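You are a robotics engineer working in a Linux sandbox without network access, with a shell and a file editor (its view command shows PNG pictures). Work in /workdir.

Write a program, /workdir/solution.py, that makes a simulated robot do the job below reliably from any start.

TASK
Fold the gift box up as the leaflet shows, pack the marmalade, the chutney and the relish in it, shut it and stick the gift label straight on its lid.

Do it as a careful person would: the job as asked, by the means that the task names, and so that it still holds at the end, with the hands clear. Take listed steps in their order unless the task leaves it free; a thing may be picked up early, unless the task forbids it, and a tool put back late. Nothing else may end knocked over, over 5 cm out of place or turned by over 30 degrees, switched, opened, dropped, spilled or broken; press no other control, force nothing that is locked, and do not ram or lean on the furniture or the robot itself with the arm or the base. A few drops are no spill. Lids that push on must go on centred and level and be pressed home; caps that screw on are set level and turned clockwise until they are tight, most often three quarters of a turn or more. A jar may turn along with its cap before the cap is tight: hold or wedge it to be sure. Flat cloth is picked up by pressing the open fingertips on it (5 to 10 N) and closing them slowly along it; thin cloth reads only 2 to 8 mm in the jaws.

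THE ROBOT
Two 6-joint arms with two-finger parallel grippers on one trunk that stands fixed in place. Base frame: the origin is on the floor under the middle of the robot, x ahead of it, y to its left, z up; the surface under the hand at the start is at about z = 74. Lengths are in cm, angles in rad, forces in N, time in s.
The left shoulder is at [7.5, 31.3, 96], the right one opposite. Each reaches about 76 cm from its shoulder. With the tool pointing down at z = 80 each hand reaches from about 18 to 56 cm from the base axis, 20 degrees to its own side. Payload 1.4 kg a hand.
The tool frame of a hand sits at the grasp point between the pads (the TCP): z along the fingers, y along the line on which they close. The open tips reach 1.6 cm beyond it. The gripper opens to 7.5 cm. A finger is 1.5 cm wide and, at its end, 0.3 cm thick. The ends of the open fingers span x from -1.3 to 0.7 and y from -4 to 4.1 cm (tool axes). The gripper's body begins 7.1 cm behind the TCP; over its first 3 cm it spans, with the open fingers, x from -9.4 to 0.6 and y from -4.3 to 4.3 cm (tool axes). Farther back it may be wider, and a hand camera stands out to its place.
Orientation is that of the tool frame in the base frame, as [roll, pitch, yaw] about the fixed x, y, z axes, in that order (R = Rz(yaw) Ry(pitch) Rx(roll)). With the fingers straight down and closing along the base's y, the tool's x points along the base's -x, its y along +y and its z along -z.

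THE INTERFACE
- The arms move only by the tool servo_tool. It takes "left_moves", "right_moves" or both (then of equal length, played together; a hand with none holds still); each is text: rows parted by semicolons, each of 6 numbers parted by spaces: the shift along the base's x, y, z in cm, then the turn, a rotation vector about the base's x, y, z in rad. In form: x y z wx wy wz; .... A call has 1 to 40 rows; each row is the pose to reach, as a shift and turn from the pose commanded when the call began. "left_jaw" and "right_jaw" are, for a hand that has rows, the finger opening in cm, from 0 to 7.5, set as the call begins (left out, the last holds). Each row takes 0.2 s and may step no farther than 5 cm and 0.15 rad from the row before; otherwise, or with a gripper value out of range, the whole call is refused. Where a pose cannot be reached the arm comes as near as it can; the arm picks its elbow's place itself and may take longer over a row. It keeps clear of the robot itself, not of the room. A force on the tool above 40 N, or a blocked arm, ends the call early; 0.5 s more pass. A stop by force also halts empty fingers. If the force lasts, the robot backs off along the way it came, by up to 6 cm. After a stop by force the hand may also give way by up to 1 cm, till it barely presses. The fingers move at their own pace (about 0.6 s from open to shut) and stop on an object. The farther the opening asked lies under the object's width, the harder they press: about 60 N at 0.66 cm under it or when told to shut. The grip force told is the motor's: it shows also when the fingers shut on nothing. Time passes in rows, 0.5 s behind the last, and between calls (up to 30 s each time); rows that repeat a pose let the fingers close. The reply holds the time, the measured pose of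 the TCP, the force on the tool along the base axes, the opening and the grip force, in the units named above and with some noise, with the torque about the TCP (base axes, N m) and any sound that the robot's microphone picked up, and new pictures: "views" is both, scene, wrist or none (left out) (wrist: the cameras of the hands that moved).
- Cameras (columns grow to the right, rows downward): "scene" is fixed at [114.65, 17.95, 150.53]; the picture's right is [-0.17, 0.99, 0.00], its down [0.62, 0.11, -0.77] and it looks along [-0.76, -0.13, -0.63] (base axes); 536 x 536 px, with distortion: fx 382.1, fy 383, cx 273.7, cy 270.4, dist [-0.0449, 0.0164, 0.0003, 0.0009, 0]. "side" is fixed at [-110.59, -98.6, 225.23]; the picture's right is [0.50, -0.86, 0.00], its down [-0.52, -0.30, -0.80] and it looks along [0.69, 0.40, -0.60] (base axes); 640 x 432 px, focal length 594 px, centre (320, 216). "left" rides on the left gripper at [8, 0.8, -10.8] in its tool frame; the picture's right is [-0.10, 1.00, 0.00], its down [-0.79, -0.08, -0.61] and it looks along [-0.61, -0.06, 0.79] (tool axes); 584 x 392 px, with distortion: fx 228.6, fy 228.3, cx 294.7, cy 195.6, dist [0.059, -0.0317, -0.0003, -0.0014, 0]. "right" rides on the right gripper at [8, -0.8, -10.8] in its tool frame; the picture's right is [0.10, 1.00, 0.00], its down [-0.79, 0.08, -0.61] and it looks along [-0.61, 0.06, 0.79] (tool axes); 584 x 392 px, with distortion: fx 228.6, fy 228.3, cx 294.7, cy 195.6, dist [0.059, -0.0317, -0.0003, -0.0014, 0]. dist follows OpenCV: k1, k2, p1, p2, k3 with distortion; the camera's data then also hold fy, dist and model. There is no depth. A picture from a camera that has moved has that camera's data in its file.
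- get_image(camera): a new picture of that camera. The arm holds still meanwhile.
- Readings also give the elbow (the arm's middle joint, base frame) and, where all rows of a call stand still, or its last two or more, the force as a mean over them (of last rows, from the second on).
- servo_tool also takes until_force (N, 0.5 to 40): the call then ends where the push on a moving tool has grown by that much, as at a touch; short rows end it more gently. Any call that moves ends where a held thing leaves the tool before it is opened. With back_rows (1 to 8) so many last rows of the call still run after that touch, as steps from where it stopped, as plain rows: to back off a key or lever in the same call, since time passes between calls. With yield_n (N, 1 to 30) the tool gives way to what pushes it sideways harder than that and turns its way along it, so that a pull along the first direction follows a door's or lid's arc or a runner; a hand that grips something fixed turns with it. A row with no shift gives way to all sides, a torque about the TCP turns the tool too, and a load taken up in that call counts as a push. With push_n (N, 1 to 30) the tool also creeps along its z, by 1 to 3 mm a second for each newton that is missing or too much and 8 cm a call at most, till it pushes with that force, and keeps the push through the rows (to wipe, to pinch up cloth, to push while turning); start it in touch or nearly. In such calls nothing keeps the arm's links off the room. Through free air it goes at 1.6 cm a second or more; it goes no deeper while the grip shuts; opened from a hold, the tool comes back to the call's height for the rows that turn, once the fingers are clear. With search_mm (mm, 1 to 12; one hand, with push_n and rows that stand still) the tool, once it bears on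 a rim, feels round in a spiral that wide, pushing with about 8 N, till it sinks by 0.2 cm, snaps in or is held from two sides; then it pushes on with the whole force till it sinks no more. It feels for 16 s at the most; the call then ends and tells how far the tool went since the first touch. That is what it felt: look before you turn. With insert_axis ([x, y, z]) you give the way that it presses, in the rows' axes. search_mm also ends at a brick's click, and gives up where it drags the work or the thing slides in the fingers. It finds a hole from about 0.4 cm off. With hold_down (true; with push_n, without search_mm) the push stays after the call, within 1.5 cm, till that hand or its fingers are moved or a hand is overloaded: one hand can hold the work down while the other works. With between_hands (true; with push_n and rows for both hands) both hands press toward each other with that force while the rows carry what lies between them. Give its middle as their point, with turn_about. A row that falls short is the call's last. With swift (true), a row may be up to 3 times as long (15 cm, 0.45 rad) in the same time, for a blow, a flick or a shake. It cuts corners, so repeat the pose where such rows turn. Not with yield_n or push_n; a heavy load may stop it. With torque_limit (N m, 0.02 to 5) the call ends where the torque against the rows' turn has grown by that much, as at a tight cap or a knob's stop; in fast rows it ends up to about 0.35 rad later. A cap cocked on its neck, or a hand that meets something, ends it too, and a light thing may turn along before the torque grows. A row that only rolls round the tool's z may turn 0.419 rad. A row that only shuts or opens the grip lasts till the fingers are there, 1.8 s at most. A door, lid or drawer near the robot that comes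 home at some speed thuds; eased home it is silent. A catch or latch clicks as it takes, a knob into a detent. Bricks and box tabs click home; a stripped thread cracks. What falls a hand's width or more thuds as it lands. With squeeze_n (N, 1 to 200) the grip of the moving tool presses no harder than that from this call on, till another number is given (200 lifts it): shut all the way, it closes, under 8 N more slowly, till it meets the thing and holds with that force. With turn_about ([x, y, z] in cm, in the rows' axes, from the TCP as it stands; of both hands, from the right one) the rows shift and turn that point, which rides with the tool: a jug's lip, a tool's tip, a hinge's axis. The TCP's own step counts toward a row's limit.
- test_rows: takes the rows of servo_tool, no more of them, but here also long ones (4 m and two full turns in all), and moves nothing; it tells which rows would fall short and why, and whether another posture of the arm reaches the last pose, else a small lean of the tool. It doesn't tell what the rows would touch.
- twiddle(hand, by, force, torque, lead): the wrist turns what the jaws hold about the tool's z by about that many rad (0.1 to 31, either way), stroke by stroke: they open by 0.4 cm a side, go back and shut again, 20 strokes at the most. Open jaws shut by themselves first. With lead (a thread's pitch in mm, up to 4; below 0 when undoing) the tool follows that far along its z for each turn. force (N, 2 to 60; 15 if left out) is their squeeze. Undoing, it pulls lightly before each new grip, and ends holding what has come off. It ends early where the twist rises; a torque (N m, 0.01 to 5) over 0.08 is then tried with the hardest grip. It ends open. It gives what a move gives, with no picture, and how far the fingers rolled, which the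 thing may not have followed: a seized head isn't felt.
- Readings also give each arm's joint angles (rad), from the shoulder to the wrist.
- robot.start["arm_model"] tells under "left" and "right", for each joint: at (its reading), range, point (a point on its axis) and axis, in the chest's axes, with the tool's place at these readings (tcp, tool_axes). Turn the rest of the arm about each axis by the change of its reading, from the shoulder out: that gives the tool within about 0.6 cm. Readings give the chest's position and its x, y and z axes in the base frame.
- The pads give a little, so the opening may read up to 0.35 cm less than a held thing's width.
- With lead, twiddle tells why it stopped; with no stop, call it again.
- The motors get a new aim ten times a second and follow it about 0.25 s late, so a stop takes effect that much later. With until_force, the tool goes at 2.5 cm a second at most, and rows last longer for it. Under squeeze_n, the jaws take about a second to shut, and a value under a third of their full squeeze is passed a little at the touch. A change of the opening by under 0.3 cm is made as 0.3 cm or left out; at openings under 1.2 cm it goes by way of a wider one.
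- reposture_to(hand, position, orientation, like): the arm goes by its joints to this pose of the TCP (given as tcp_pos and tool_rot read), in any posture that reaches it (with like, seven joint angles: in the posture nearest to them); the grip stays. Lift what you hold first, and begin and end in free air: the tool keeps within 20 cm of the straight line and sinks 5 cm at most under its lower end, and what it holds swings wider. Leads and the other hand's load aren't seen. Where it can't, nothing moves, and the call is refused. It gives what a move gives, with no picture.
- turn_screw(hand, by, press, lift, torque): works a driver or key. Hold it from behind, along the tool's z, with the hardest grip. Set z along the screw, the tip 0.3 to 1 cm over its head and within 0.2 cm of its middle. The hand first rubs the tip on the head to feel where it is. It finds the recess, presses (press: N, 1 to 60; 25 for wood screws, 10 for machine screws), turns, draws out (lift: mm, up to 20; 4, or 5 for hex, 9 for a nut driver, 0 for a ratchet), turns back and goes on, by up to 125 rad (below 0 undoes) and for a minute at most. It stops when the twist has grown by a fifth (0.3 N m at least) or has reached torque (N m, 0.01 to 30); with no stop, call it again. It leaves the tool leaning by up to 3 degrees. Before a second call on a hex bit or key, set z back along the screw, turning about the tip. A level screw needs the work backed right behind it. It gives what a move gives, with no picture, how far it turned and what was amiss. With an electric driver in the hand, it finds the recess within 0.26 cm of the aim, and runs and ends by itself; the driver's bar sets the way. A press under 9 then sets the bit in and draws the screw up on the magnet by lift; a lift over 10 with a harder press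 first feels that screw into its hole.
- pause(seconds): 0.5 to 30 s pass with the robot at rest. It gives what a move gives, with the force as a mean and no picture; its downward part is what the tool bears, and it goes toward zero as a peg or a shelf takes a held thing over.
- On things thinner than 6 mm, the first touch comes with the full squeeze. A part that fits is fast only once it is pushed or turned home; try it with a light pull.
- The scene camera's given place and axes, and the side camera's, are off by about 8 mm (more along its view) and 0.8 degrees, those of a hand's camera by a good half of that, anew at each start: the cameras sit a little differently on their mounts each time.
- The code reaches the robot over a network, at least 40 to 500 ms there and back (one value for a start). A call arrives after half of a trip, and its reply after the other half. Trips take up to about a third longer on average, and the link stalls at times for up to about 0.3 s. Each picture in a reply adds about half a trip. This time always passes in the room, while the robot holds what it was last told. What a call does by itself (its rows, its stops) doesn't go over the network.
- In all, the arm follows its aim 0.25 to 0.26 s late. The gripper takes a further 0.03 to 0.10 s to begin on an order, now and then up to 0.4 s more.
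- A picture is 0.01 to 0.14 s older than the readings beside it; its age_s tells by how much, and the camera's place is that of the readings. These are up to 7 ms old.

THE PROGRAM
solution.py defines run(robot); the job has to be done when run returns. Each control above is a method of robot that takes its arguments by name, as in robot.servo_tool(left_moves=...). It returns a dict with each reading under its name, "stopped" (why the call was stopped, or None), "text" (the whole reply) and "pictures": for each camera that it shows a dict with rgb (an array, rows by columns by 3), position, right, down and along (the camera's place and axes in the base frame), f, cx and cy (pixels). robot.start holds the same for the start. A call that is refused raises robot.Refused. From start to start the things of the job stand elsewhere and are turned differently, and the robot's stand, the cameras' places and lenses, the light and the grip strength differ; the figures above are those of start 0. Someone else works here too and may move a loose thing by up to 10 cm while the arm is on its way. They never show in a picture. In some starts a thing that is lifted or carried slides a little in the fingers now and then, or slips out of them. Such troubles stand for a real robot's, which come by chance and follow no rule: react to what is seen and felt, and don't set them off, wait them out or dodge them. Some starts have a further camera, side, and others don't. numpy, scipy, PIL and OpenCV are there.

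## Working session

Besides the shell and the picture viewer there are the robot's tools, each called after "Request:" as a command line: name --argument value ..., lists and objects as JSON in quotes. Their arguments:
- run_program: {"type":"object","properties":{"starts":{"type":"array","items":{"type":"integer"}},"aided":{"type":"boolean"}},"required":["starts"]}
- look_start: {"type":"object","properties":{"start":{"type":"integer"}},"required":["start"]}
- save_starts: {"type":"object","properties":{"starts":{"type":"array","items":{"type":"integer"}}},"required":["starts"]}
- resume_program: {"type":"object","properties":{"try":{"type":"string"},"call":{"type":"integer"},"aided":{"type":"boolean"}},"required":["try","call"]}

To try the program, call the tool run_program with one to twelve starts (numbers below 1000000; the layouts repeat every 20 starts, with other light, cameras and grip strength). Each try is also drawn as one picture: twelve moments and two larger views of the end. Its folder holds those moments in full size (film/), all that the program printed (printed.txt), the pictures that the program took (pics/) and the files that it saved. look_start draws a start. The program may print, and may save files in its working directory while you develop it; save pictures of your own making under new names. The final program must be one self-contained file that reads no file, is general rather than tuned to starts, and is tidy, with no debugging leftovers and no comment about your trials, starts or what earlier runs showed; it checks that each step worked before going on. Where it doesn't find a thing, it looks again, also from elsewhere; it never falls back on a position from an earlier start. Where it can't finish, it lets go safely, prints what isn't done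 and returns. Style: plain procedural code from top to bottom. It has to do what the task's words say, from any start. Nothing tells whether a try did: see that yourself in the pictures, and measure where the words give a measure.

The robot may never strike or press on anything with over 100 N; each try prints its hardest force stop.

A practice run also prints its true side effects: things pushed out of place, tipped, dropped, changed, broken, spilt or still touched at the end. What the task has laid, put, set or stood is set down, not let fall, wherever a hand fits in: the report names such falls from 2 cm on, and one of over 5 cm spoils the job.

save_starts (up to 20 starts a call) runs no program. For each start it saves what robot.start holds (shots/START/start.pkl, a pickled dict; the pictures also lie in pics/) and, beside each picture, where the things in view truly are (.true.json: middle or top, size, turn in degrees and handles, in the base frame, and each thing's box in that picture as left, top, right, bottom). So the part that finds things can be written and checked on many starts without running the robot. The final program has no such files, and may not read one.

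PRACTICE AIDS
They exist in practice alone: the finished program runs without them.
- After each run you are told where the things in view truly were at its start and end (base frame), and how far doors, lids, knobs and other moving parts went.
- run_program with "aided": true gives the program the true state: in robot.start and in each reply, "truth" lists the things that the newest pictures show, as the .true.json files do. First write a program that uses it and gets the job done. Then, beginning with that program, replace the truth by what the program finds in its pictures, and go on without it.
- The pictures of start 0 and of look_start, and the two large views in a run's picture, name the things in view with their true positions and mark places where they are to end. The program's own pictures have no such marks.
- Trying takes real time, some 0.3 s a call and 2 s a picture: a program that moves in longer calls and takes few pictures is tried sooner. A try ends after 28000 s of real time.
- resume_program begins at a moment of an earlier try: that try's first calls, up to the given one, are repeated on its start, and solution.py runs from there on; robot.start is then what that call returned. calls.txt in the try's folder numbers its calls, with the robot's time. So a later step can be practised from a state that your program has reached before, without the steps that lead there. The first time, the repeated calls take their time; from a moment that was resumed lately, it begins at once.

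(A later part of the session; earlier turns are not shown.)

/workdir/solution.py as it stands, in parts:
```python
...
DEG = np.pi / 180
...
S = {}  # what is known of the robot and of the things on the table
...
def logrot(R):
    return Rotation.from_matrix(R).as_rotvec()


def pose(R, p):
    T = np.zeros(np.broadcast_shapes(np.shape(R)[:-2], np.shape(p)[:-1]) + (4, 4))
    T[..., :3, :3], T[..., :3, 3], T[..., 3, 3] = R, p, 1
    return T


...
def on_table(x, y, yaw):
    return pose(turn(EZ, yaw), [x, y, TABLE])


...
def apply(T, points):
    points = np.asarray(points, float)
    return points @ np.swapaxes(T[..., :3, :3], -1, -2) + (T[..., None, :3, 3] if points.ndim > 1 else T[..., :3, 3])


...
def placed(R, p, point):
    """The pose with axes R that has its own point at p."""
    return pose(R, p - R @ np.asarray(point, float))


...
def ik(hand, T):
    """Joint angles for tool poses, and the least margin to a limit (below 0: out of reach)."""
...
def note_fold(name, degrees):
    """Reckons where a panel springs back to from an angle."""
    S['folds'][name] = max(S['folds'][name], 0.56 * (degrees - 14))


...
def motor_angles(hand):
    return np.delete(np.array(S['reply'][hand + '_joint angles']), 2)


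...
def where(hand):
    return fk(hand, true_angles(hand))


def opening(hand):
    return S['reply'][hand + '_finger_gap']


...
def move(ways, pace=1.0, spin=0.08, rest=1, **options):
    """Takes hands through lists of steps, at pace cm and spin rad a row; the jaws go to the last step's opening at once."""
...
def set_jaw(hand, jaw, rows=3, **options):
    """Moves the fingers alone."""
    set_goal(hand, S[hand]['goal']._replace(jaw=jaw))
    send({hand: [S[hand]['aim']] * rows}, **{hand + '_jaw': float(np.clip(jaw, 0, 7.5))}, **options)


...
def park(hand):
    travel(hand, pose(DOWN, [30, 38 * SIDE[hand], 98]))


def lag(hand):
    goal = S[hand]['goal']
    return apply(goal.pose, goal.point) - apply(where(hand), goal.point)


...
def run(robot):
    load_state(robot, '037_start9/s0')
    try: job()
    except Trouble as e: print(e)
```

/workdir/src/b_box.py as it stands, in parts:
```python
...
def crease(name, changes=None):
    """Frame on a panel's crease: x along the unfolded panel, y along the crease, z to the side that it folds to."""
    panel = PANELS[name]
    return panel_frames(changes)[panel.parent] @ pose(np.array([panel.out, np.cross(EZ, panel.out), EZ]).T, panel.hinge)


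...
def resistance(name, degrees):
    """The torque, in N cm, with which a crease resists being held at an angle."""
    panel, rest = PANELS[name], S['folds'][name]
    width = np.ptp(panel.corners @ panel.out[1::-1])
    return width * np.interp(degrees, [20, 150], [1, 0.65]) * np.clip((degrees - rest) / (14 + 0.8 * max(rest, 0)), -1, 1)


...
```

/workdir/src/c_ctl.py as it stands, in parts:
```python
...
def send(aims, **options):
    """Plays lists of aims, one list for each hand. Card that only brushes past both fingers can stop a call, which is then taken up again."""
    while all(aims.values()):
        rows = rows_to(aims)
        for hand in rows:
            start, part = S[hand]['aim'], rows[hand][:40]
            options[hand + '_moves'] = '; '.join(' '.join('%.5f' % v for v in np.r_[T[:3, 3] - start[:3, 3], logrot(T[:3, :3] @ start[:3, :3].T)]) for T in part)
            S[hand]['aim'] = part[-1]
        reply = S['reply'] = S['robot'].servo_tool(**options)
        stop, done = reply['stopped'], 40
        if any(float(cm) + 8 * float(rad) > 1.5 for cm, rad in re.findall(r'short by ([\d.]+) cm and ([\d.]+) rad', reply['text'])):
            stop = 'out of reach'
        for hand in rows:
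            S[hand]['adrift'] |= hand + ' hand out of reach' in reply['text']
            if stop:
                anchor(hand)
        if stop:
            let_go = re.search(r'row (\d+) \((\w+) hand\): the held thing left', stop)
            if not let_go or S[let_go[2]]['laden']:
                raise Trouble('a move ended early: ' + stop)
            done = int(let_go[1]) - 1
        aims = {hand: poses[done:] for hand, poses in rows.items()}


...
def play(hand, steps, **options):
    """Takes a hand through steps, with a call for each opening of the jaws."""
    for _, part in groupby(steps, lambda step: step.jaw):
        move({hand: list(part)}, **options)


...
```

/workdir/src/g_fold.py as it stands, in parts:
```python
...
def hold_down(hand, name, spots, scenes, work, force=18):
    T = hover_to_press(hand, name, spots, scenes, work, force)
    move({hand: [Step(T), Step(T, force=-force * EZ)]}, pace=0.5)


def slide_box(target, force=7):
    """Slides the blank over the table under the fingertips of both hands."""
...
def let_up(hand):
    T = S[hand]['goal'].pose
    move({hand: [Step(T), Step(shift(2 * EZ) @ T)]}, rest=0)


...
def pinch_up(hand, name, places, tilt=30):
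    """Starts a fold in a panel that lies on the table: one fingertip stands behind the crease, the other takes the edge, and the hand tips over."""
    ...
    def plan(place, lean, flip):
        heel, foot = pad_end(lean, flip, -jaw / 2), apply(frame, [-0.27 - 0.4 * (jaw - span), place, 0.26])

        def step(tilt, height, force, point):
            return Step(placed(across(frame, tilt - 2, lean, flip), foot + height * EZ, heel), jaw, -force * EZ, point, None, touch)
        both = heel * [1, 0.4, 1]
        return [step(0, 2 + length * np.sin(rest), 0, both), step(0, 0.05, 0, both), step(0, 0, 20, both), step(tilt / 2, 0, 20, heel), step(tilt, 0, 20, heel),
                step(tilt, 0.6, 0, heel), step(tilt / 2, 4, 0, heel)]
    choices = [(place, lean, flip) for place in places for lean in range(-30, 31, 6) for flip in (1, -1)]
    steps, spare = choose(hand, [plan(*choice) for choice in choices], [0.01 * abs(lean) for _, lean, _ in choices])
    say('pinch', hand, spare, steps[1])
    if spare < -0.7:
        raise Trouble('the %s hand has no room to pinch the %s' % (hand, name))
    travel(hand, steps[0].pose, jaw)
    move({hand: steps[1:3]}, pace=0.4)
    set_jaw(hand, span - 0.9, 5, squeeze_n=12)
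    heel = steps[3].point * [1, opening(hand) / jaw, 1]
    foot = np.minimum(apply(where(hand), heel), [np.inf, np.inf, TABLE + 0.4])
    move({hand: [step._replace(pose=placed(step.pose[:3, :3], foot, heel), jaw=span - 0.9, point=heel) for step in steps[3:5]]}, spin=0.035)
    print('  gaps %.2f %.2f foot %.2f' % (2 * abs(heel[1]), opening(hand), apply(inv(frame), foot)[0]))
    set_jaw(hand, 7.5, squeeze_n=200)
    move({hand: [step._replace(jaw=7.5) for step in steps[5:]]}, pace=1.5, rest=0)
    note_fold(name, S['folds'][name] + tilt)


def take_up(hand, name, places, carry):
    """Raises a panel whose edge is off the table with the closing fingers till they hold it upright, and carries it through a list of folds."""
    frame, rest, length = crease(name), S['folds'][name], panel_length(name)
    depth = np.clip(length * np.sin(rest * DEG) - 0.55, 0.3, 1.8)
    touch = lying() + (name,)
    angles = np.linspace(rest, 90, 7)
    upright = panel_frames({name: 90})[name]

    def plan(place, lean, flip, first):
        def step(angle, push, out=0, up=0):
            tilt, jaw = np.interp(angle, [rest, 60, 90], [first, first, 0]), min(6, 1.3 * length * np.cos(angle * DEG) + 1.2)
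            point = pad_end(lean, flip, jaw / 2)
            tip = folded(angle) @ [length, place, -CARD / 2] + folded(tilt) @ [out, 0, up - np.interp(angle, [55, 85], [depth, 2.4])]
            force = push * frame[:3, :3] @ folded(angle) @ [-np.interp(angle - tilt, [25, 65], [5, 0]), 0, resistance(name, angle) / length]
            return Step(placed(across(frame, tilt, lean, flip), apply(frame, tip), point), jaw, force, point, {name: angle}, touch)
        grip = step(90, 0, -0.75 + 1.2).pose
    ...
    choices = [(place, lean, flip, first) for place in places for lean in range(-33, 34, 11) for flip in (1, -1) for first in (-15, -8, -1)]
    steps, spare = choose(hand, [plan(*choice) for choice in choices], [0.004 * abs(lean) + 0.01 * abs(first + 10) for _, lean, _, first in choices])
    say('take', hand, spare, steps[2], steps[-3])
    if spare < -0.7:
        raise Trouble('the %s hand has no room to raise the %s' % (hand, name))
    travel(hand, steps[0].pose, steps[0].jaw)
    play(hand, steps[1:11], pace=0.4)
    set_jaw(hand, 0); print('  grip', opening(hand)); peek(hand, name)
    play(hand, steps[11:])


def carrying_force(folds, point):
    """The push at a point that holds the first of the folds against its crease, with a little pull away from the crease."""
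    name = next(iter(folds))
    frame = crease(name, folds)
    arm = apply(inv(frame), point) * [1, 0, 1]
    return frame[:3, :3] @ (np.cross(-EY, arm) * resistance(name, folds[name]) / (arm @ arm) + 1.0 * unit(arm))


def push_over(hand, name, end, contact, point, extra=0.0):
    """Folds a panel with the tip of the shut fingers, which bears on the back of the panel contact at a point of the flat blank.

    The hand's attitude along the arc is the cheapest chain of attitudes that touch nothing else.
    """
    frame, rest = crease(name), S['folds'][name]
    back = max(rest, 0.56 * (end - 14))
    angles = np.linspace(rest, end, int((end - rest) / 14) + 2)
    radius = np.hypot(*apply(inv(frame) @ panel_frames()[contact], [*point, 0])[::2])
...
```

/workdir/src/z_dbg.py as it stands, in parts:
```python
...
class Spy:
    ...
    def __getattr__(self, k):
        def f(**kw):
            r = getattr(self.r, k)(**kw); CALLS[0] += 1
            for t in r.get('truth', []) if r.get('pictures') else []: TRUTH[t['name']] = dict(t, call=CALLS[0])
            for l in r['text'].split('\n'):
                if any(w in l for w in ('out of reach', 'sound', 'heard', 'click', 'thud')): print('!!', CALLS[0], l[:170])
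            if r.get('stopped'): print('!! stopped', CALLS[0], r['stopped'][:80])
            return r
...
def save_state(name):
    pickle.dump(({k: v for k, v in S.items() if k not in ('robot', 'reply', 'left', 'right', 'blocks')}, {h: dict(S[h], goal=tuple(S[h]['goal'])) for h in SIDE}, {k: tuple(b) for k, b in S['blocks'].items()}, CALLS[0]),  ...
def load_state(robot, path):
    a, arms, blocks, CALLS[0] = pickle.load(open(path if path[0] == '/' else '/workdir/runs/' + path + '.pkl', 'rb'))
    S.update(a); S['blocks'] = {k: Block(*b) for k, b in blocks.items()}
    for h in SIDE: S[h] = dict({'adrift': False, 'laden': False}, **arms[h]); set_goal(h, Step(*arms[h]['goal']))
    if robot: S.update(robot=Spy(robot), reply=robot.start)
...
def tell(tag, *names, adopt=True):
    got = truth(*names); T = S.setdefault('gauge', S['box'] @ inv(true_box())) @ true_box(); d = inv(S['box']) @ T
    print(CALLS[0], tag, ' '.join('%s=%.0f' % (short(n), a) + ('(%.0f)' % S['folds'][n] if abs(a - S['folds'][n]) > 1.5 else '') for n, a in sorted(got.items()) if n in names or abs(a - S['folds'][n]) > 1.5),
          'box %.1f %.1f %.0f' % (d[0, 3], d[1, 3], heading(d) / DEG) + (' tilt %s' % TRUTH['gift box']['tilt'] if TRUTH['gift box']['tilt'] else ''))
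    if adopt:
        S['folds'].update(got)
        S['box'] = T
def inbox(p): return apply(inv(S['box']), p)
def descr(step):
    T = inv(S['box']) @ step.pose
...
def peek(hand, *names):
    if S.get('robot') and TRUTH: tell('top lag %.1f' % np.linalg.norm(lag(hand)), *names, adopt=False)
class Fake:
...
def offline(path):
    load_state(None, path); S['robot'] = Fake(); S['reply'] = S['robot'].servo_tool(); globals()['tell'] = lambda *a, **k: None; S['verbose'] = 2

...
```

```bash
cd /workdir && python3 - <<'E'
p='/workdir/src/z_dbg.py'; s=open(p).read()
s=s.replace("; print('STATE', name, CALLS[0])","")
s=s.replace("        S['box'] = T\n","        S['box'] = T\n        save_state('c%d' % CALLS[0])\n")
s+='''
def probe(hand, tag=''):
    r = S['reply']; g = S[hand]['goal']
    if hand + '_wrist_force' in r: print('   ', CALLS[0], tag, 'at', inbox(apply(where(hand), g.point)), 'lag', S['box'][:3, :3].T @ lag(hand), 'rot', (S['box'][:3, :3].T @ logrot(g.pose[:3, :3] @ where(hand)[:3, :3].T) / DEG).round(0), 'F', (S['box'][:3, :3].T @ r[hand + '_wrist_force']).round(0), 'gap', opening(hand), r[hand + '_finger_force'])
def resume(robot, job):
    load_state(robot, FROM)
    try: job()
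    except Trouble as e: print('TROUBLE', e)
'''
open(p,'w').write(s)
E
cat > go <<'E'
#!/bin/bash
# ./go dev/fX.py 040_start9/c68 [off]
cd /workdir; (cat src/[a-y]_*.py src/z_dbg.py $1; echo "FROM = '$2'"; echo "def run(robot): resume(robot, job)") > solution.py; python3 -c "import solution"
if [ -n "$3" ]; then python3 -c "
import solution as s
s.offline('$2'); s.save_state=lambda n:0
try: s.job()
except s.Trouble as e: print('TROUBLE',e)"; fi
E
chmod +x go
cat > dev/f1.py <<'E'
def job():
    take_up('left', 'tuck', [0, 3, 5.5], [{'back': a, 'tuck': np.interp(a, [0, 50, 110], [90, 45, 30])} for a in (10, 20, 35, 50, 65, 80, 95, 110, 90, 70, 52)]); note_fold('back', 110); note_fold('tuck', 90); tell('scooped', 'back', 'lid', 'tuck')
    let_up('right'); slide_box(on_table(38, -2, 0)); tell('dragged'); park('right'); tell('parked')
    for k in range(2): pinch_up('left', 'front', [-7, -4, 4, 7]); tell('p', 'front')
E
python3 - <<'E'
p='/workdir/src/g_fold.py'; s=open(p).read()
s=s.replace("""    move({hand: steps[1:3]}, pace=0.4)
    set_jaw(hand, span - 0.9, 5, squeeze_n=12)
""","""    move({hand: steps[1:3]}, pace=0.4); probe(hand)
    set_jaw(hand, span - 0.9, 1, squeeze_n=12); probe(hand)
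""")
s=s.replace("""    move({hand: [step._replace(pose=placed(step.pose[:3, :3], foot, heel), jaw=span - 0.9, point=heel) for step in steps[3:5]]}, spin=0.035)
""","""    for step in steps[3:5]:
        move({hand: [step._replace(pose=placed(step.pose[:3, :3], foot, heel), jaw=span - 0.9, point=heel)]}, spin=0.035); probe(hand); print(ik(hand, S[hand]['aim'])[0], motor_angles(hand)); peek(hand, name)
""")
open(p,'w').write(s)
E
./go dev/f1.py 037_start9/s0
```

```text
(no output)
```

Request:
resume_program --try "037_start9" --call 46 --aided true

```text
start 9: the program ran to its end; ended at 279 s after 46 calls; force stops 0; side effects: none; picture: runs/041_start9/film.png
truly, at the start (base frame, cm): gift box middle [35.3, 2.1, 74.1], turned -79.0 degrees; marmalade middle [43.5, 27.5, 76.7], turned 24.0 degrees; gift box inside top [35.7, 2.2, 74.3], turned -79.0 degrees; chutney middle [39.0, 34.4, 76.7], turned 33.0 degrees; relish middle [34.5, 41.2, 76.7], turned 42.0 degrees; gift label middle [41.8, -32.0, 81.5], turned -110.0 degrees; gift box front wall middle [26.6, 0.3, 74.1], turned to 0.0 degrees (shut 90.0, open 0.0); gift box right front ear middle [29.1, -11.4, 74.1], turned to -0.0 degrees (shut 90.0, open 0.0); gift box right outer wall middle [37.9, -10.8, 74.1], turned to -0.0 degrees (shut 90.0, open 0.0); gift box left front ear middle [24.3, 12.1, 74.1], turned to -0.0 degrees (shut 90.0, open 0.0); gift box right wall top middle [38.6, -14.3, 74.1], turned to 0.0 degrees (shut 90.0, open 0.0); gift box left inner wall middle [31.3, 21.9, 74.1], turned to 0.0 degrees (shut 90.0, open 0.0); gift box left outer wall middle [32.7, 14.9, 74.1], turned to -0.0 degrees (shut 90.0, open 0.0); gift box back wall middle [44.0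, 3.8, 74.1], turned to -0.0 degrees (shut 90.0, open 0.0); gift box left wall top middle [32.0, 18.4, 74.1], turned to 0.0 degrees (shut 90.0, open 0.0); gift box right inner wall middle [39.3, -17.7, 74.1], turned to 0.0 degrees (shut 90.0, open 0.0)
truly, at the end (base frame, cm): gift box middle [37.3, -1.2, 74.1], turned -85.0 degrees; marmalade middle [43.8, 27.7, 76.7], turned 25.0 degrees; gift box inside top [37.7, -1.2, 74.3], turned -85.0 degrees; chutney middle [39.2, 34.5, 76.7], turned 34.0 degrees; relish middle [34.6, 41.2, 76.7], turned 44.0 degrees; gift label middle [41.8, -32.0, 81.5], turned -110.0 degrees; gift box front wall middle [28.5, -2.0, 74.7], turned to 10.6 degrees (shut 90.0, open 0.0); gift box left front ear middle [27.5, 9.9, 74.7], turned to 0.0 degrees (shut 90.0, open 0.0); gift box left outer wall middle [36.1, 11.8, 74.2], turned to 0.1 degrees (shut 90.0, open 0.0); gift box left wall top middle [35.8, 15.4, 74.2], turned to -0.1 degrees (shut 90.0, open 0.0); gift box right front ear middle [29.7, -14.0, 74.8], turned to 1.1 degrees (shut 90.0, open 0.0); gift box back wall middle [45.5, -0.5, 76.1], turned to 37.3 degrees (shut 90.0, open 0.0); gift box left back ear middle [44.3, 11.4, 76.0], turned to 0.0 degrees (shut 90.0, open 0.0); gift box left inner wall middle [35.5, 18.9, 74.2], turned to 0.0 degrees (shut 90.0, open 0.0); gift box right outer wall middle [38.5, -14.3, 74.2], turned to 0.1 degrees (shut 90.0, open 0.0); gift box right wall top middle [38.8, -17.9, 74.2], turned to -0.1 degrees (shut 90.0, open 0.0)
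truly, parts that move: gift box front wall turns from 90 (shut) to 0 (open) degrees: 0 at the start, 0 to 37.2 on the way, 10.6 at the end; gift box right front ear turns from 90 (shut) to 0 (open) degrees: -0 at the start, -0 to 1.2 on the way, 1.1 at the end; gift box right outer wall turns from 90 (shut) to 0 (open) degrees: -0 at the start, -0 to 1.1 on the way, 0.1 at the end; gift box left front ear turns from 90 (shut) to 0 (open) degrees: -0 at the start, -0 to -0 on the way, 0 at the end; gift box right wall top turns from 90 (shut) to 0 (open) degrees: 0 at the start, -0.1 to 0 on the way, -0.1 at the end; gift box left inner wall turns from 90 (shut) to 0 (open) degrees: 0 at the start, 0 to 0.1 on the way, 0 at the end; gift box left outer wall turns from 90 (shut) to 0 (open) degrees: -0 at the start, -0 to 0.1 on the way, 0.1 at the end; gift box back wall turns from 90 (shut) to 0 (open) degrees: -0 at the start, -0 to 46.1 on the way, 37.3 at the end
  take l 1.01
  grip 0.2
59 scooped back=41(54) lid=1 tuck=48(43) box -0.2 0.1 0
  hold l 0.74
  hold r 0.71
68 dragged  box -1.0 0.1 3
70 parked back=38(41) box 0.0 0.0 0
  pinch l 0.48
    73  at [-7.45  4.02  0.55] lag [ 0.24 -0.02 -0.23] rot [ 0. -1.  0.] F [ 3.  1. 27.] gap 7.46 0.0
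    74  at [-7.48  4.    0.55] lag [ 0.28 -0.   -0.23] rot [ 0. -1.  0.] F [-0.  0. 25.] gap 7.14 12.8
    75  at [-5.09  4.12  0.61] lag [-0.32 -0.12 -0.21] rot [-1.  1.  0.] F [-3.  3. 22.] gap 7.08 8.0
[ 0.86  0.96  1.56  0.85  1.31 -0.64] [ 0.88  0.85  1.52  0.95  1.41 -0.61]
76 top lag 0.4 front=15(0) box -0.1 0.0 0
    77  at [-4.82  3.97  0.31] lag [-0.6   0.03  0.09] rot [0. 1. 1.] F [-2.  2. 22.] gap 5.52 0.1
[ 0.78  1.14  1.25  1.09  1.2  -0.8 ] [ 0.78  1.03  1.22  1.26  1.21 -0.76]
78 top lag 0.6 front=9(0) box 0.0 0.0 -0
  gaps 7.14 5.52 foot -0.24
!! 79 left hand out of reach, approached as far as the arm can: row 1 (row 1: the arm can't take that pose from this posture; short by 0.0 cm and 0.07 rad)
81 p front=9 box 0.2 -0.1 0
  pinch l 0.48
    84  at [-7.51  4.06  0.49] lag [ 0.33 -0.06 -0.17] rot [ 0. -1.  0.] F [ 3.  2. 26.] gap 7.44 0.0
    85  at [-7.48  4.08  0.5 ] lag [ 0.3  -0.08 -0.17] rot [-0. -1.  0.] F [ 0. -0. 25.] gap 7.08 7.9
    86  at [-5.26  4.06  0.58] lag [-0.17  0.01 -0.18] rot [-0.  0.  0.] F [-4.  3. 22.] gap 6.52 10.4
[ 0.86  0.96  1.55  0.86  1.31 -0.64] [ 0.87  0.85  1.51  0.95  1.39 -0.61]
87 top lag 0.3 front=24(9) box -0.1 0.0 0
    88  at [-5.19  4.04  0.46] lag [-0.24  0.04 -0.06] rot [-0.  1.  0.] F [-3.  2. 22.] gap 6.08 14.2
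[ 0.77  1.15  1.24  1.09  1.19 -0.8 ] [ 0.79  1.03  1.22  1.26  1.21 -0.74]
89 top lag 0.3 front=37(9) box 0.1 -0.0 0
  gaps 7.08 6.08 foot -0.21
92 p front=11(14) box 0.1 -0.0 0
```

```bash
cd /workdir && python3 - <<'E'
p='/workdir/src/g_fold.py'; s=open(p).read()
s=s.replace("; probe(hand)\n","\n")
s=s.replace("""    for step in steps[3:5]:
        move({hand: [step._replace(pose=placed(step.pose[:3, :3], foot, heel), jaw=span - 0.9, point=heel)]}, spin=0.035); probe(hand); print(ik(hand, S[hand]['aim'])[0], motor_angles(hand)); peek(hand, name)
""","""    move({hand: [step._replace(pose=placed(step.pose[:3, :3], foot, heel), jaw=span - 0.9, point=heel) for step in steps[3:5]]}, spin=0.045, rest=0)
""").replace(", 20, both)",", 18, both)").replace(", 20, heel)",", 18, heel)")
open(p,'w').write(s)
p='/workdir/src/c_ctl.py'; s=open(p).read()
s=s.replace("S[hand]['adrift'] |= hand + ' hand out of reach' in reply['text']","S[hand]['adrift'] |= bool(re.search(r'%s hand out of reach[^(]*\\b%d\\b' % (hand, len(part)), reply['text']))")
open(p,'w').write(s)
p='/workdir/src/z_dbg.py'; s=open(p).read()
s=s.replace("if any(w in l for w in ('out of reach', 'sound', 'heard', 'click', 'thud')):","if any(w in l for w in ('out of reach', 'sound', 'heard', 'click', 'thud')) and 'can: row 1 (' not in l:")
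open(p,'w').write(s)
E
cat > dev/f1.py <<'E'
def job():
    hold_down('right', 'base', [(x, -20) for x in (-2, 0, 2)], [{'back': a} for a in (100, 130, 160, 175)], [[0, 5, 15]]); tell('held')
    push_over('left', 'back', 173, 'lid', (18, 9), 2); tell('pushed', 'back', 'lid', 'tuck', 'front')
    take_up('left', 'front', [-7, -4, 4, 7], [{'front': 80}]); note_fold('front', 90); tell('scooped', 'front', 'back')
    push_over('left', 'front', 178, 'front', (-10.8, 7), 2); tell('pushed', 'front')
E
./go dev/f1.py 041_start9/c92 off
```

```text
  hold r 0.65 (1.9 -20.0 0.5 z-2-1-9 x-9+1+2)
  push l -0.94 (15.9 8.8 6.9 z-0-7-6 x-7-4+5) (3.1 8.8 12.2 z-2-9-2 x-7+0+5) (-6.5 8.8 2.1 z-0-7-6 x-8-2+3)
TROUBLE the left hand has no room to fold the back
```

Request:
resume_program --try "041_start9" --call 92 --aided true

```text
start 9: the program ran to its end; ended at 288 s after 3 calls; force stops 0; side effects: jam box right inner is still touched; picture: runs/042_start9/film.png
truly, at the start (base frame, cm): gift box middle [35.3, 2.1, 74.1], turned -79.0 degrees; marmalade middle [43.5, 27.5, 76.7], turned 24.0 degrees; gift box inside top [35.7, 2.2, 74.3], turned -79.0 degrees; chutney middle [39.0, 34.4, 76.7], turned 33.0 degrees; relish middle [34.5, 41.2, 76.7], turned 42.0 degrees; gift label middle [41.8, -32.0, 81.5], turned -110.0 degrees; gift box front wall middle [26.6, 0.3, 74.1], turned to 0.0 degrees (shut 90.0, open 0.0); gift box right front ear middle [29.1, -11.4, 74.1], turned to -0.0 degrees (shut 90.0, open 0.0); gift box right outer wall middle [37.9, -10.8, 74.1], turned to -0.0 degrees (shut 90.0, open 0.0); gift box left front ear middle [24.3, 12.1, 74.1], turned to -0.0 degrees (shut 90.0, open 0.0); gift box right wall top middle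 [38.6, -14.3, 74.1], turned to 0.0 degrees (shut 90.0, open 0.0); gift box left inner wall middle [31.3, 21.9, 74.1], turned to 0.0 degrees (shut 90.0, open 0.0); gift box left outer wall middle [32.7, 14.9, 74.1], turned to -0.0 degrees (shut 90.0, open 0.0); gift box back wall middle [44.0, 3.8, 74.1], turned to -0.0 degrees (shut 90.0, open 0.0); gift box left wall top middle [32.0, 18.4, 74.1], turned to 0.0 degrees (shut 90.0, open 0.0); gift box right inner wall middle [39.3, -17.7, 74.1], turned to 0.0 degrees (shut 90.0, open 0.0)
truly, at the end (base frame, cm): gift box middle [37.3, -1.2, 74.2], turned -85.0 degrees; marmalade middle [43.8, 27.7, 76.7], turned 25.0 degrees; gift box inside top [37.7, -1.2, 74.3], turned -85.0 degrees; chutney middle [39.2, 34.5, 76.7], turned 34.0 degrees; relish middle [34.6, 41.2, 76.7], turned 44.0 degrees; gift label middle [41.8, -32.0, 81.5], turned -110.0 degrees; gift box right inner wall middle [39.1, -21.4, 74.1], turned to 0.1 degrees (shut 90.0, open 0.0); gift box right wall top middle [38.8, -17.9, 74.1], turned to -0.1 degrees (shut 90.0, open 0.0); gift box front wall middle [28.5, -2.0, 74.7], turned to 10.6 degrees (shut 90.0, open 0.0); gift box right outer wall middle [38.5, -14.3, 74.2], turned to -0.0 degrees (shut 90.0, open 0.0); gift box left front ear middle [27.5, 9.9, 74.7], turned to 0.0 degrees (shut 90.0, open 0.0); gift box right back ear middle [46.4, -12.5, 76.0], turned to 0.1 degrees (shut 90.0, open 0.0); gift box right front ear middle [29.7, -14.0, 74.8], turned to 1.1 degrees (shut 90.0, open 0.0); gift box left outer wall middle [36.1, 11.8, 74.2], turned to 0.1 degrees (shut 90.0, open 0.0); label feeder middle [45.6, -33.4, 77.7], turned -110.0 degrees; gift box left wall top middle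 [35.8, 15.4, 74.2], turned to -0.1 degrees (shut 90.0, open 0.0)
truly, parts that move: gift box front wall turns from 90 (shut) to 0 (open) degrees: 0 at the start, 0 to 37.2 on the way, 10.6 at the end; gift box right front ear turns from 90 (shut) to 0 (open) degrees: -0 at the start, -0 to 1.2 on the way, 1.1 at the end; gift box right outer wall turns from 90 (shut) to 0 (open) degrees: -0 at the start, -0 to 1.1 on the way, -0 at the end; gift box left front ear turns from 90 (shut) to 0 (open) degrees: -0 at the start, -0 to -0 on the way, 0 at the end; gift box right wall top turns from 90 (shut) to 0 (open) degrees: 0 at the start, -0.1 to 0 on the way, -0.1 at the end; gift box left inner wall turns from 90 (shut) to 0 (open) degrees: 0 at the start, 0 to 0.1 on the way, 0 at the end; gift box left outer wall turns from 90 (shut) to 0 (open) degrees: -0 at the start, -0 to 0.1 on the way, 0.1 at the end; gift box back wall turns from 90 (shut) to 0 (open) degrees: -0 at the start, -0 to 46.1 on the way, 37.3 at the end
  hold r 0.65
95 held  box 0.0 0.0 -0
  push l -0.94
TROUBLE the left hand has no room to fold the back
```

```bash
cd /workdir && cat > dev/f1.py <<'E'
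def job():
    push_over('left', 'back', 174, 'tuck', (24.8, 4), 3); tell('pushed', 'back', 'lid', 'tuck', 'front')
    take_up('left', 'front', [-7, -4, 4, 7], [{'front': 80}]); note_fold('front', 90); tell('scooped', 'front', 'back')
    push_over('left', 'front', 178, 'front', (-10.8, 7), 2); tell('pushed', 'front')
E
./go dev/f1.py 042_start9/c95 off
```

```text
  push l 0.02 (20.4 3.8 12.3 z-1-9-1 x-9+1+0) (-0.4 3.8 18.2 z-4-7-4 x-5+6-5) (-13.4 3.8 1.1 z-1-6-7 x-2+7-6)
  take l 0.32 (-9.1 -4.6 1.4 z+2-2-9 x+0+9-2) (-6.4 -4.6 4.2 z+2-2-9 x+0+9-2)
  grip 0
  push l -0.54 (-9.8 7.0 3.0 z+2-0-9 x+1+9-0) (-4.2 7.0 5.0 z+5-0-8 x+1+9+0) (-0.4 7.0 0.6 z+5-0-8 x+1+9+0)
```

Request:
resume_program --try "042_start9" --call 95 --aided true

```text
start 9: the program ran to its end; ended at 353 s after 25 calls; force stops 0; side effects: jam box right inner is still touched; picture: runs/043_start9/film.png
truly, at the start (base frame, cm): gift box middle [35.3, 2.1, 74.1], turned -79.0 degrees; marmalade middle [43.5, 27.5, 76.7], turned 24.0 degrees; gift box inside top [35.7, 2.2, 74.3], turned -79.0 degrees; chutney middle [39.0, 34.4, 76.7], turned 33.0 degrees; relish middle [34.5, 41.2, 76.7], turned 42.0 degrees; gift label middle [41.8, -32.0, 81.5], turned -110.0 degrees; gift box front wall middle [26.6, 0.3, 74.1], turned to 0.0 degrees (shut 90.0, open 0.0); gift box right front ear middle [29.1, -11.4, 74.1], turned to -0.0 degrees (shut 90.0, open 0.0); gift box right outer wall middle [37.9, -10.8, 74.1], turned to -0.0 degrees (shut 90.0, open 0.0); gift box left front ear middle [24.3, 12.1, 74.1], turned to -0.0 degrees (shut 90.0, open 0.0); gift box right wall top middle [38.6, -14.3, 74.1], turned to 0.0 degrees (shut 90.0, open 0.0); gift box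 left inner wall middle [31.3, 21.9, 74.1], turned to 0.0 degrees (shut 90.0, open 0.0); gift box left outer wall middle [32.7, 14.9, 74.1], turned to -0.0 degrees (shut 90.0, open 0.0); gift box back wall middle [44.0, 3.8, 74.1], turned to -0.0 degrees (shut 90.0, open 0.0); gift box left wall top middle [32.0, 18.4, 74.1], turned to 0.0 degrees (shut 90.0, open 0.0); gift box right inner wall middle [39.3, -17.7, 74.1], turned to 0.0 degrees (shut 90.0, open 0.0)
truly, at the end (base frame, cm): gift box middle [41.8, -0.6, 74.4], turned -97.0 degrees; marmalade middle [44.4, 28.1, 76.7], turned 27.0 degrees; gift box inside top [42.2, -0.6, 74.5], turned -97.0 degrees; chutney middle [39.6, 34.7, 76.7], turned 36.0 degrees; relish middle [34.7, 41.3, 76.7], turned 45.0 degrees; gift label middle [41.8, -32.0, 81.5], turned -110.0 degrees; gift box right inner wall middle [39.5, -20.7, 74.1], turned to 0.2 degrees (shut 90.0, open 0.0); gift box right wall top middle [39.9, -17.2, 74.1], turned to -0.1 degrees (shut 90.0, open 0.0); gift box right outer wall middle [40.3, -13.6, 74.2], turned to 1.2 degrees (shut 90.0, open 0.0); gift box front wall middle [33.1, 0.4, 75.2], turned to 14.3 degrees (shut 90.0, open 0.0); gift box right back ear middle [47.6, -13.4, 76.8], turned to -1.0 degrees (shut 90.0, open 0.0); gift box left front ear middle [34.5, 12.3, 75.4], turned to 0.0 degrees (shut 90.0, open 0.0); gift box right front ear middle [31.8, -11.5, 74.9], turned to 1.1 degrees (shut 90.0, open 0.0); label feeder middle [45.6, -33.4, 77.7], turned -110.0 degrees; gift box right lid wing middle [50.8, -13.0, 85.1], turned to -0.3 degrees (shut 90.0, open 0.0); gift box left outer wall middle [43.3, 12.4, 74.8], turned to 2.5 degrees (shut 90.0, open 0.0)
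truly, parts that move: gift box front wall turns from 90 (shut) to 0 (open) degrees: 0 at the start, 0 to 27.6 on the way, 14.3 at the end; gift box right front ear turns from 90 (shut) to 0 (open) degrees: -0 at the start, -0 to 1.1 on the way, 1.1 at the end; gift box right outer wall turns from 90 (shut) to 0 (open) degrees: -0 at the start, -0 to 2.3 on the way, 1.2 at the end; gift box left front ear turns from 90 (shut) to 0 (open) degrees: -0 at the start, -0 to -0 on the way, 0 at the end; gift box right wall top turns from 90 (shut) to 0 (open) degrees: 0 at the start, -0.3 to 3.1 on the way, -0.1 at the end; gift box left inner wall turns from 90 (shut) to 0 (open) degrees: 0 at the start, 0 to 0 on the way, 0 at the end; gift box left outer wall turns from 90 (shut) to 0 (open) degrees: -0 at the start, -1.9 to 2.5 on the way, 2.5 at the end; gift box back wall turns from 90 (shut) to 0 (open) degrees: -0 at the start, -0 to 60.8 on the way, 60.8 at the end
  push l 0.02
105 pushed back=52(90) lid=14(0) tuck=56(48) box 0.2 -0.0 -0
  take l 0.76
  grip 0.0
114 top lag 1.9 front=14(11) lo=2(0) box 4.3 0.2 -11 tilt 1
120 scooped front=14(43) lo=2(0) box 4.3 0.2 -11 tilt 1
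  push l -0.63
TROUBLE the left hand has no room to fold the front
```

```bash
cd /workdir && python3 - <<'E'
p='/workdir/src/g_fold.py'; s=open(p).read()
a=s.index("def carrying_force"); b=s.index("def push_over")
s=s[:a]+'''def carrying_force(folds, point):
    """The push at a point that holds a chain of panels at these folds against their creases."""
    arms = [np.cross(crease(name, folds)[:3, 1], crease(name, folds)[:3, 3] - point) for name in folds]
    levers = np.r_[np.c_[arms, np.full(len(folds), 2.0)], 0.5 * np.eye(4)]
    return np.linalg.lstsq(levers, [resistance(*fold) for fold in folds.items()] + [0] * 4, rcond=None)[0][:3]


'''+s[b:]
s=s.replace("""    play(hand, steps[11:])""","""    for st in steps[11:]:
        play(hand, [st])
        if S.get('each'): probe(hand, str(list(st.folds.values())) + str((S['box'][:3, :3].T @ st.force).round(1))); peek(hand, *st.folds)""")
s=s.replace("""    angles = np.linspace(rest, 90, 7)
""","""    angles = np.linspace(rest, 90, 7)
    S['folds'].update(S.get('pretend', {}))
""")
open(p,'w').write(s)
p='/workdir/src/z_dbg.py'; s=open(p).read()
s=s.replace("if S.get('robot') and TRUTH:","if S.get('robot'):")
open(p,'w').write(s)
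E
cat > dev/f1.py <<'E'
def job():
    S['each'] = 1
    way = [(20,0,70),(50,0,45),(80,0,35),(110,0,30),(60,0,45),(20,0,75),(5,-8,93),(25,-39,104),(45,-60,100),(70,-70,90),(100,-75,65),(130,-75,40),(160,-75,20),(177,-75,5),(140,-60,15),(100,-40,25),(85,-32,30)]
    take_up('left', 'tuck', [0, 3, 5.5], [dict(zip(('back','lid','tuck'), w)) for w in way]); tell('scooped', 'back', 'lid', 'tuck')
E
./go dev/f1.py 037_start9/s0 off
```

```text
  take l 1.01 (25.7 5.0 0.9 z-0-5-8 x-0+8-5) (13.3 5.0 19.1 z-1-5-7 x-1+8-5)
  grip 0
```

Request:
resume_program --try "037_start9" --call 46 --aided true

```text
start 9: the program ran to its end; ended at 230 s after 51 calls; force stops 0; side effects: jam box is still touched; picture: runs/044_start9/film.png
truly, at the start (base frame, cm): gift box middle [35.3, 2.1, 74.1], turned -79.0 degrees; marmalade middle [43.5, 27.5, 76.7], turned 24.0 degrees; gift box inside top [35.7, 2.2, 74.3], turned -79.0 degrees; chutney middle [39.0, 34.4, 76.7], turned 33.0 degrees; relish middle [34.5, 41.2, 76.7], turned 42.0 degrees; gift label middle [41.8, -32.0, 81.5], turned -110.0 degrees; gift box front wall middle [26.6, 0.3, 74.1], turned to 0.0 degrees (shut 90.0, open 0.0); gift box right front ear middle [29.1, -11.4, 74.1], turned to -0.0 degrees (shut 90.0, open 0.0); gift box right outer wall middle [37.9, -10.8, 74.1], turned to -0.0 degrees (shut 90.0, open 0.0); gift box left front ear middle [24.3, 12.1, 74.1], turned to -0.0 degrees (shut 90.0, open 0.0); gift box right wall top middle [38.6, -14.3, 74.1], turned to 0.0 degrees (shut 90.0, open 0.0); gift box left inner wall middle [31.3, 21.9, 74.1], turned to 0.0 degrees (shut 90.0, open 0.0); gift box left outer wall middle [32.7, 14.9, 74.1], turned to -0.0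 degrees (shut 90.0, open 0.0); gift box back wall middle [44.0, 3.8, 74.1], turned to -0.0 degrees (shut 90.0, open 0.0); gift box left wall top middle [32.0, 18.4, 74.1], turned to 0.0 degrees (shut 90.0, open 0.0); gift box right inner wall middle [39.3, -17.7, 74.1], turned to 0.0 degrees (shut 90.0, open 0.0)
truly, at the end (base frame, cm): gift box middle [22.6, -1.3, 74.1], turned -77.0 degrees; marmalade middle [43.5, 27.5, 76.7], turned 24.0 degrees; gift box inside top [23.0, -1.2, 74.3], turned -77.0 degrees; chutney middle [39.0, 34.4, 76.7], turned 33.0 degrees; relish middle [34.5, 41.2, 76.7], turned 42.0 degrees; gift label middle [41.8, -32.0, 81.5], turned -110.0 degrees; gift box right outer wall middle [25.5, -14.0, 74.2], turned to 0.5 degrees (shut 90.0, open 0.0); gift box right back ear middle [33.7, -11.1, 75.1], turned to 0.8 degrees (shut 90.0, open 0.0); gift box right wall top middle [26.3, -17.5, 74.2], turned to -0.1 degrees (shut 90.0, open 0.0); gift box back wall middle [31.2, 0.7, 75.1], turned to 16.7 degrees (shut 90.0, open 0.0); gift box right inner wall middle [27.1, -21.0, 74.2], turned to 0.1 degrees (shut 90.0, open 0.0); gift box right front ear middle [16.8, -14.9, 74.2], turned to 1.3 degrees (shut 90.0, open 0.0); gift box right lid wing middle [41.8, -8.3, 77.6], turned to 0.4 degrees (shut 90.0, open 0.0); gift box front wall middle [14.0, -3.2, 74.2], turned to 0.7 degrees (shut 90.0, open 0.0); gift box tuck flap middle [45.9, 4.0, 81.7], turned to 42.5 degrees (shut 90.0, open 0.0); gift box lid middle [39.3, 2.5, 77.6], turned to 0.4 degrees (shut 90.0, open 0.0)
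truly, parts that move: gift box front wall turns from 90 (shut) to 0 (open) degrees: 0 at the start, 0 to 4.4 on the way, 0.7 at the end; gift box right front ear turns from 90 (shut) to 0 (open) degrees: -0 at the start, -0 to 1.7 on the way, 1.3 at the end; gift box right outer wall turns from 90 (shut) to 0 (open) degrees: -0 at the start, -0 to 2.2 on the way, 0.5 at the end; gift box left front ear turns from 90 (shut) to 0 (open) degrees: -0 at the start, -0 to -0 on the way, -0 at the end; gift box right wall top turns from 90 (shut) to 0 (open) degrees: 0 at the start, -0.1 to 0 on the way, -0.1 at the end; gift box left inner wall turns from 90 (shut) to 0 (open) degrees: 0 at the start, 0 to 0 on the way, 0 at the end; gift box left outer wall turns from 90 (shut) to 0 (open) degrees: -0 at the start, -0 to -0 on the way, -0 at the end; gift box back wall turns from 90 (shut) to 0 (open) degrees: -0 at the start, -0 to 88.1 on the way, 16.7 at the end
.  2.  6.] gap 0.2 59.8
72 top lag 2.2 back=0 lid=-0 tuck=86(19) box -2.4 -0.0 -0
    73 [25, -39, 104][-9.9 -0.   0.1] at [19.91  6.14  6.01] lag [ 2.28 -0.27 -0.76] rot [-1. -5. -0.] F [11.  1.  3.] gap 0.2 60.1
74 top lag 2.4 back=0 lid=-0 tuck=86(19) box -3.2 -0.1 0
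    75 [45, -60, 100][-7.5 -0.  -0.7] at [19.1   6.25  6.48] lag [ 2.19 -0.39  0.42] rot [-1. -6. -0.] F [-3.  2.  2.] gap 0.2 59.4
76 top lag 2.3 back=1 lid=-0 tuck=79(19) box -4.6 -0.3 1 tilt 1
    77 [70, -70, 90][-6.1  0.  -2.7] at [16.59  6.54 10.21] lag [ 2.27 -0.67  1.06] rot [-2. -6. -2.] F [ 9. -1.  0.] gap 0.2 59.7
78 top lag 2.6 back=13(0) lid=0 tuck=72(19) box -6.1 -0.4 2 tilt 1
    79 [100, -75, 65][-4. -0. -5.] at [13.86  6.67 15.19] lag [ 0.62 -0.8   1.02] rot [-2. -3. -2.] F [ 9. -1.  1.] gap 0.2 59.7
80 top lag 1.4 back=29(0) lid=2(-0) tuck=57(19) box -6.4 -0.4 3 tilt 1
    81 [130, -75, 40][-1.1 -0.  -6. ] at [ 9.01  6.79 18.99] lag [-1.66 -0.92  0.15] rot [-1.  3. -3.] F [ 8. -1.  3.] gap 0.2 60.0
82 top lag 1.9 back=45(0) lid=4(-0) tuck=50(19) box -7.0 -0.6 4
    83 [160, -75, 20][ 1.2  0.  -5.2] at [ 3.36  6.33 20.64] lag [-4.15 -0.46 -2.46] rot [-0. 11. -3.] F [8. 1. 8.] gap 0.2 59.7
84 top lag 4.8 back=55(0) lid=9(-0) tuck=54(19) box -7.6 -0.7 3
    85 [177, -75, 5][ 1.9  0.  -4.6] at [ 1.37  6.3  20.49] lag [-5.96 -0.43 -4.43] rot [ 1. 17. -5.] F [ 9.  2. 13.] gap 0.22 60.3
86 top lag 7.4 back=55(0) lid=15(-0) tuck=56(19) box -7.8 -0.7 4
    87 [140, -60, 15][ 0.3 -0.  -6.2] at [ 5.06  6.75 20.39] lag [-2.91 -0.88 -0.23] rot [-1.  6. -5.] F [-1.  3.  2.] gap 0.22 60.3
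88 top lag 3.0 back=51(0) lid=7(-0) tuck=45(19) box -8.3 -1.1 6 tilt 1
    89 [100, -40, 25][-3.2  0.  -9.1] at [ 9.94  5.96 19.14] lag [ 0.52 -0.09  1.93] rot [-1. -3. -1.] F [-2. -0. -0.] gap 0.2 59.8
90 top lag 2.0 back=44(0) lid=4(-0) tuck=35(19) box -8.0 -0.7 2 tilt 1
    91 [85, -32, 30][ -5.5   0.  -10.6] at [11.51  5.99 17.87] lag [ 1.93 -0.12  2.51] rot [-2. -7. -1.] F [-4.  0. -0.] gap 0.2 60.2
92 top lag 3.2 back=39(0) lid=3(-0) rfe=2(0) ro=2(0) tuck=35(19) box -8.3 -0.5 2 tilt 2
    93 [85, -32, 30][0. 0. 0.] at [13.25  5.86 20.26] lag [0.19 0.   0.13] rot [ 0. -0.  0.] F [ 0. -1. -2.] gap 3.52 0.0
94 top lag 0.2 back=17(0) lid=0 tuck=42(19) box -8.6 -0.6 4
    95 [85, -32, 30][0. 0. 0.] at [13.76  7.72 23.03] lag [0.04 0.06 0.27] rot [ 0. -0.  0.] F [-0. -0. -3.] gap 3.52 0.1
96 top lag 0.3 back=17(0) lid=0 tuck=42(19) box -8.6 -0.6 4
97 scooped back=17(0) lid=0 tuck=42(19) box -8.6 -0.6 4
```

```bash
cd /workdir && head -18 runs/044_start9/printed.txt | cut -c1-200
```

```text
  take l 1.01
!! stopped 53 stopped in row 3 (left hand): the held thing left the tool; the commanded pose i
  grip 0.44
58 top lag 1.3 tuck=81(19) box -1.9 -0.0 -1
    59 [20, 0, 70][-1.7  0.  -0.5] at [20.96  6.39 10.24] lag [ 1.1  -0.52  0.92] rot [-1. -3. -1.] F [ 0.  1. -3.] gap 0.42 1.6
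60 top lag 1.5 back=7(0) lid=7(-0) tuck=67(19) box -2.2 0.1 0 tilt 1
    61 [50, 0, 45][-1.4  0.  -1.5] at [16.64  6.85 17.63] lag [-0.2  -0.98  0.92] rot [-2. -0. -2.] F [ 8. -1.  0.] gap 0.2 59.8
62 top lag 1.4 back=24(0) front=4(0) lid=12(-0) ro=2(0) tuck=54(19) box -2.3 0.3 2 tilt 5
    63 [80, 0, 35][-0.5 -0.  -0.9] at [ 7.31  6.72 22.13] lag [-0.76 -0.86 -0.22] rot [-1.  1. -2.] F [ 6. -1.  2.] gap 0.2 60.5
64 top lag 1.2 back=56(0) front=3(0) lid=13(-0) tuck=46(19) box -2.4 0.3 2 tilt 3
    65 [110, 0, 30][-0.2  0.  -0.5] at [-3.37  6.32 21.14] lag [-0.83 -0.45 -1.34] rot [ 0.  3. -2.] F [2. 1. 5.] gap 0.2 60.3
66 top lag 1.6 back=88(0) lid=11(-0) tuck=45(19) box -2.7 0.0 1
    67 [60, 0, 45][-1.1 -0.  -1.8] at [12.68  6.4  19.51] lag [ 0.39 -0.53  0.63] rot [-1. -1. -1.] F [-3.  3. -1.] gap 0.2 60.4
68 top lag 0.9 back=48(0) lid=3(-0) tuck=53(19) box -2.6 -0.0 0
    69 [20, 0, 75][-1.6 -0.  -0.5] at [20.03  6.03 10.63] lag [ 1.6  -0.16  0.5 ] rot [-1. -3.  0.] F [-6.  3.  1.] gap 0.2 59.8
70 top lag 1.7 back=15(0) lid=1 tuck=76(19) box -2.3 -0.0 -1
    71 [5, -8, 93][-5.1  0.  -0.6] at [21.02  6.06  5.97] lag [ 2.06 -0.19 -0.8 ] rot [-1. -5.  0.] F [-6.  2.  6.] gap 0.2 59.8
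72 top lag 2.2 back=0 lid=-0 tuck=86(19) box -2.4 -0.0 -0
```

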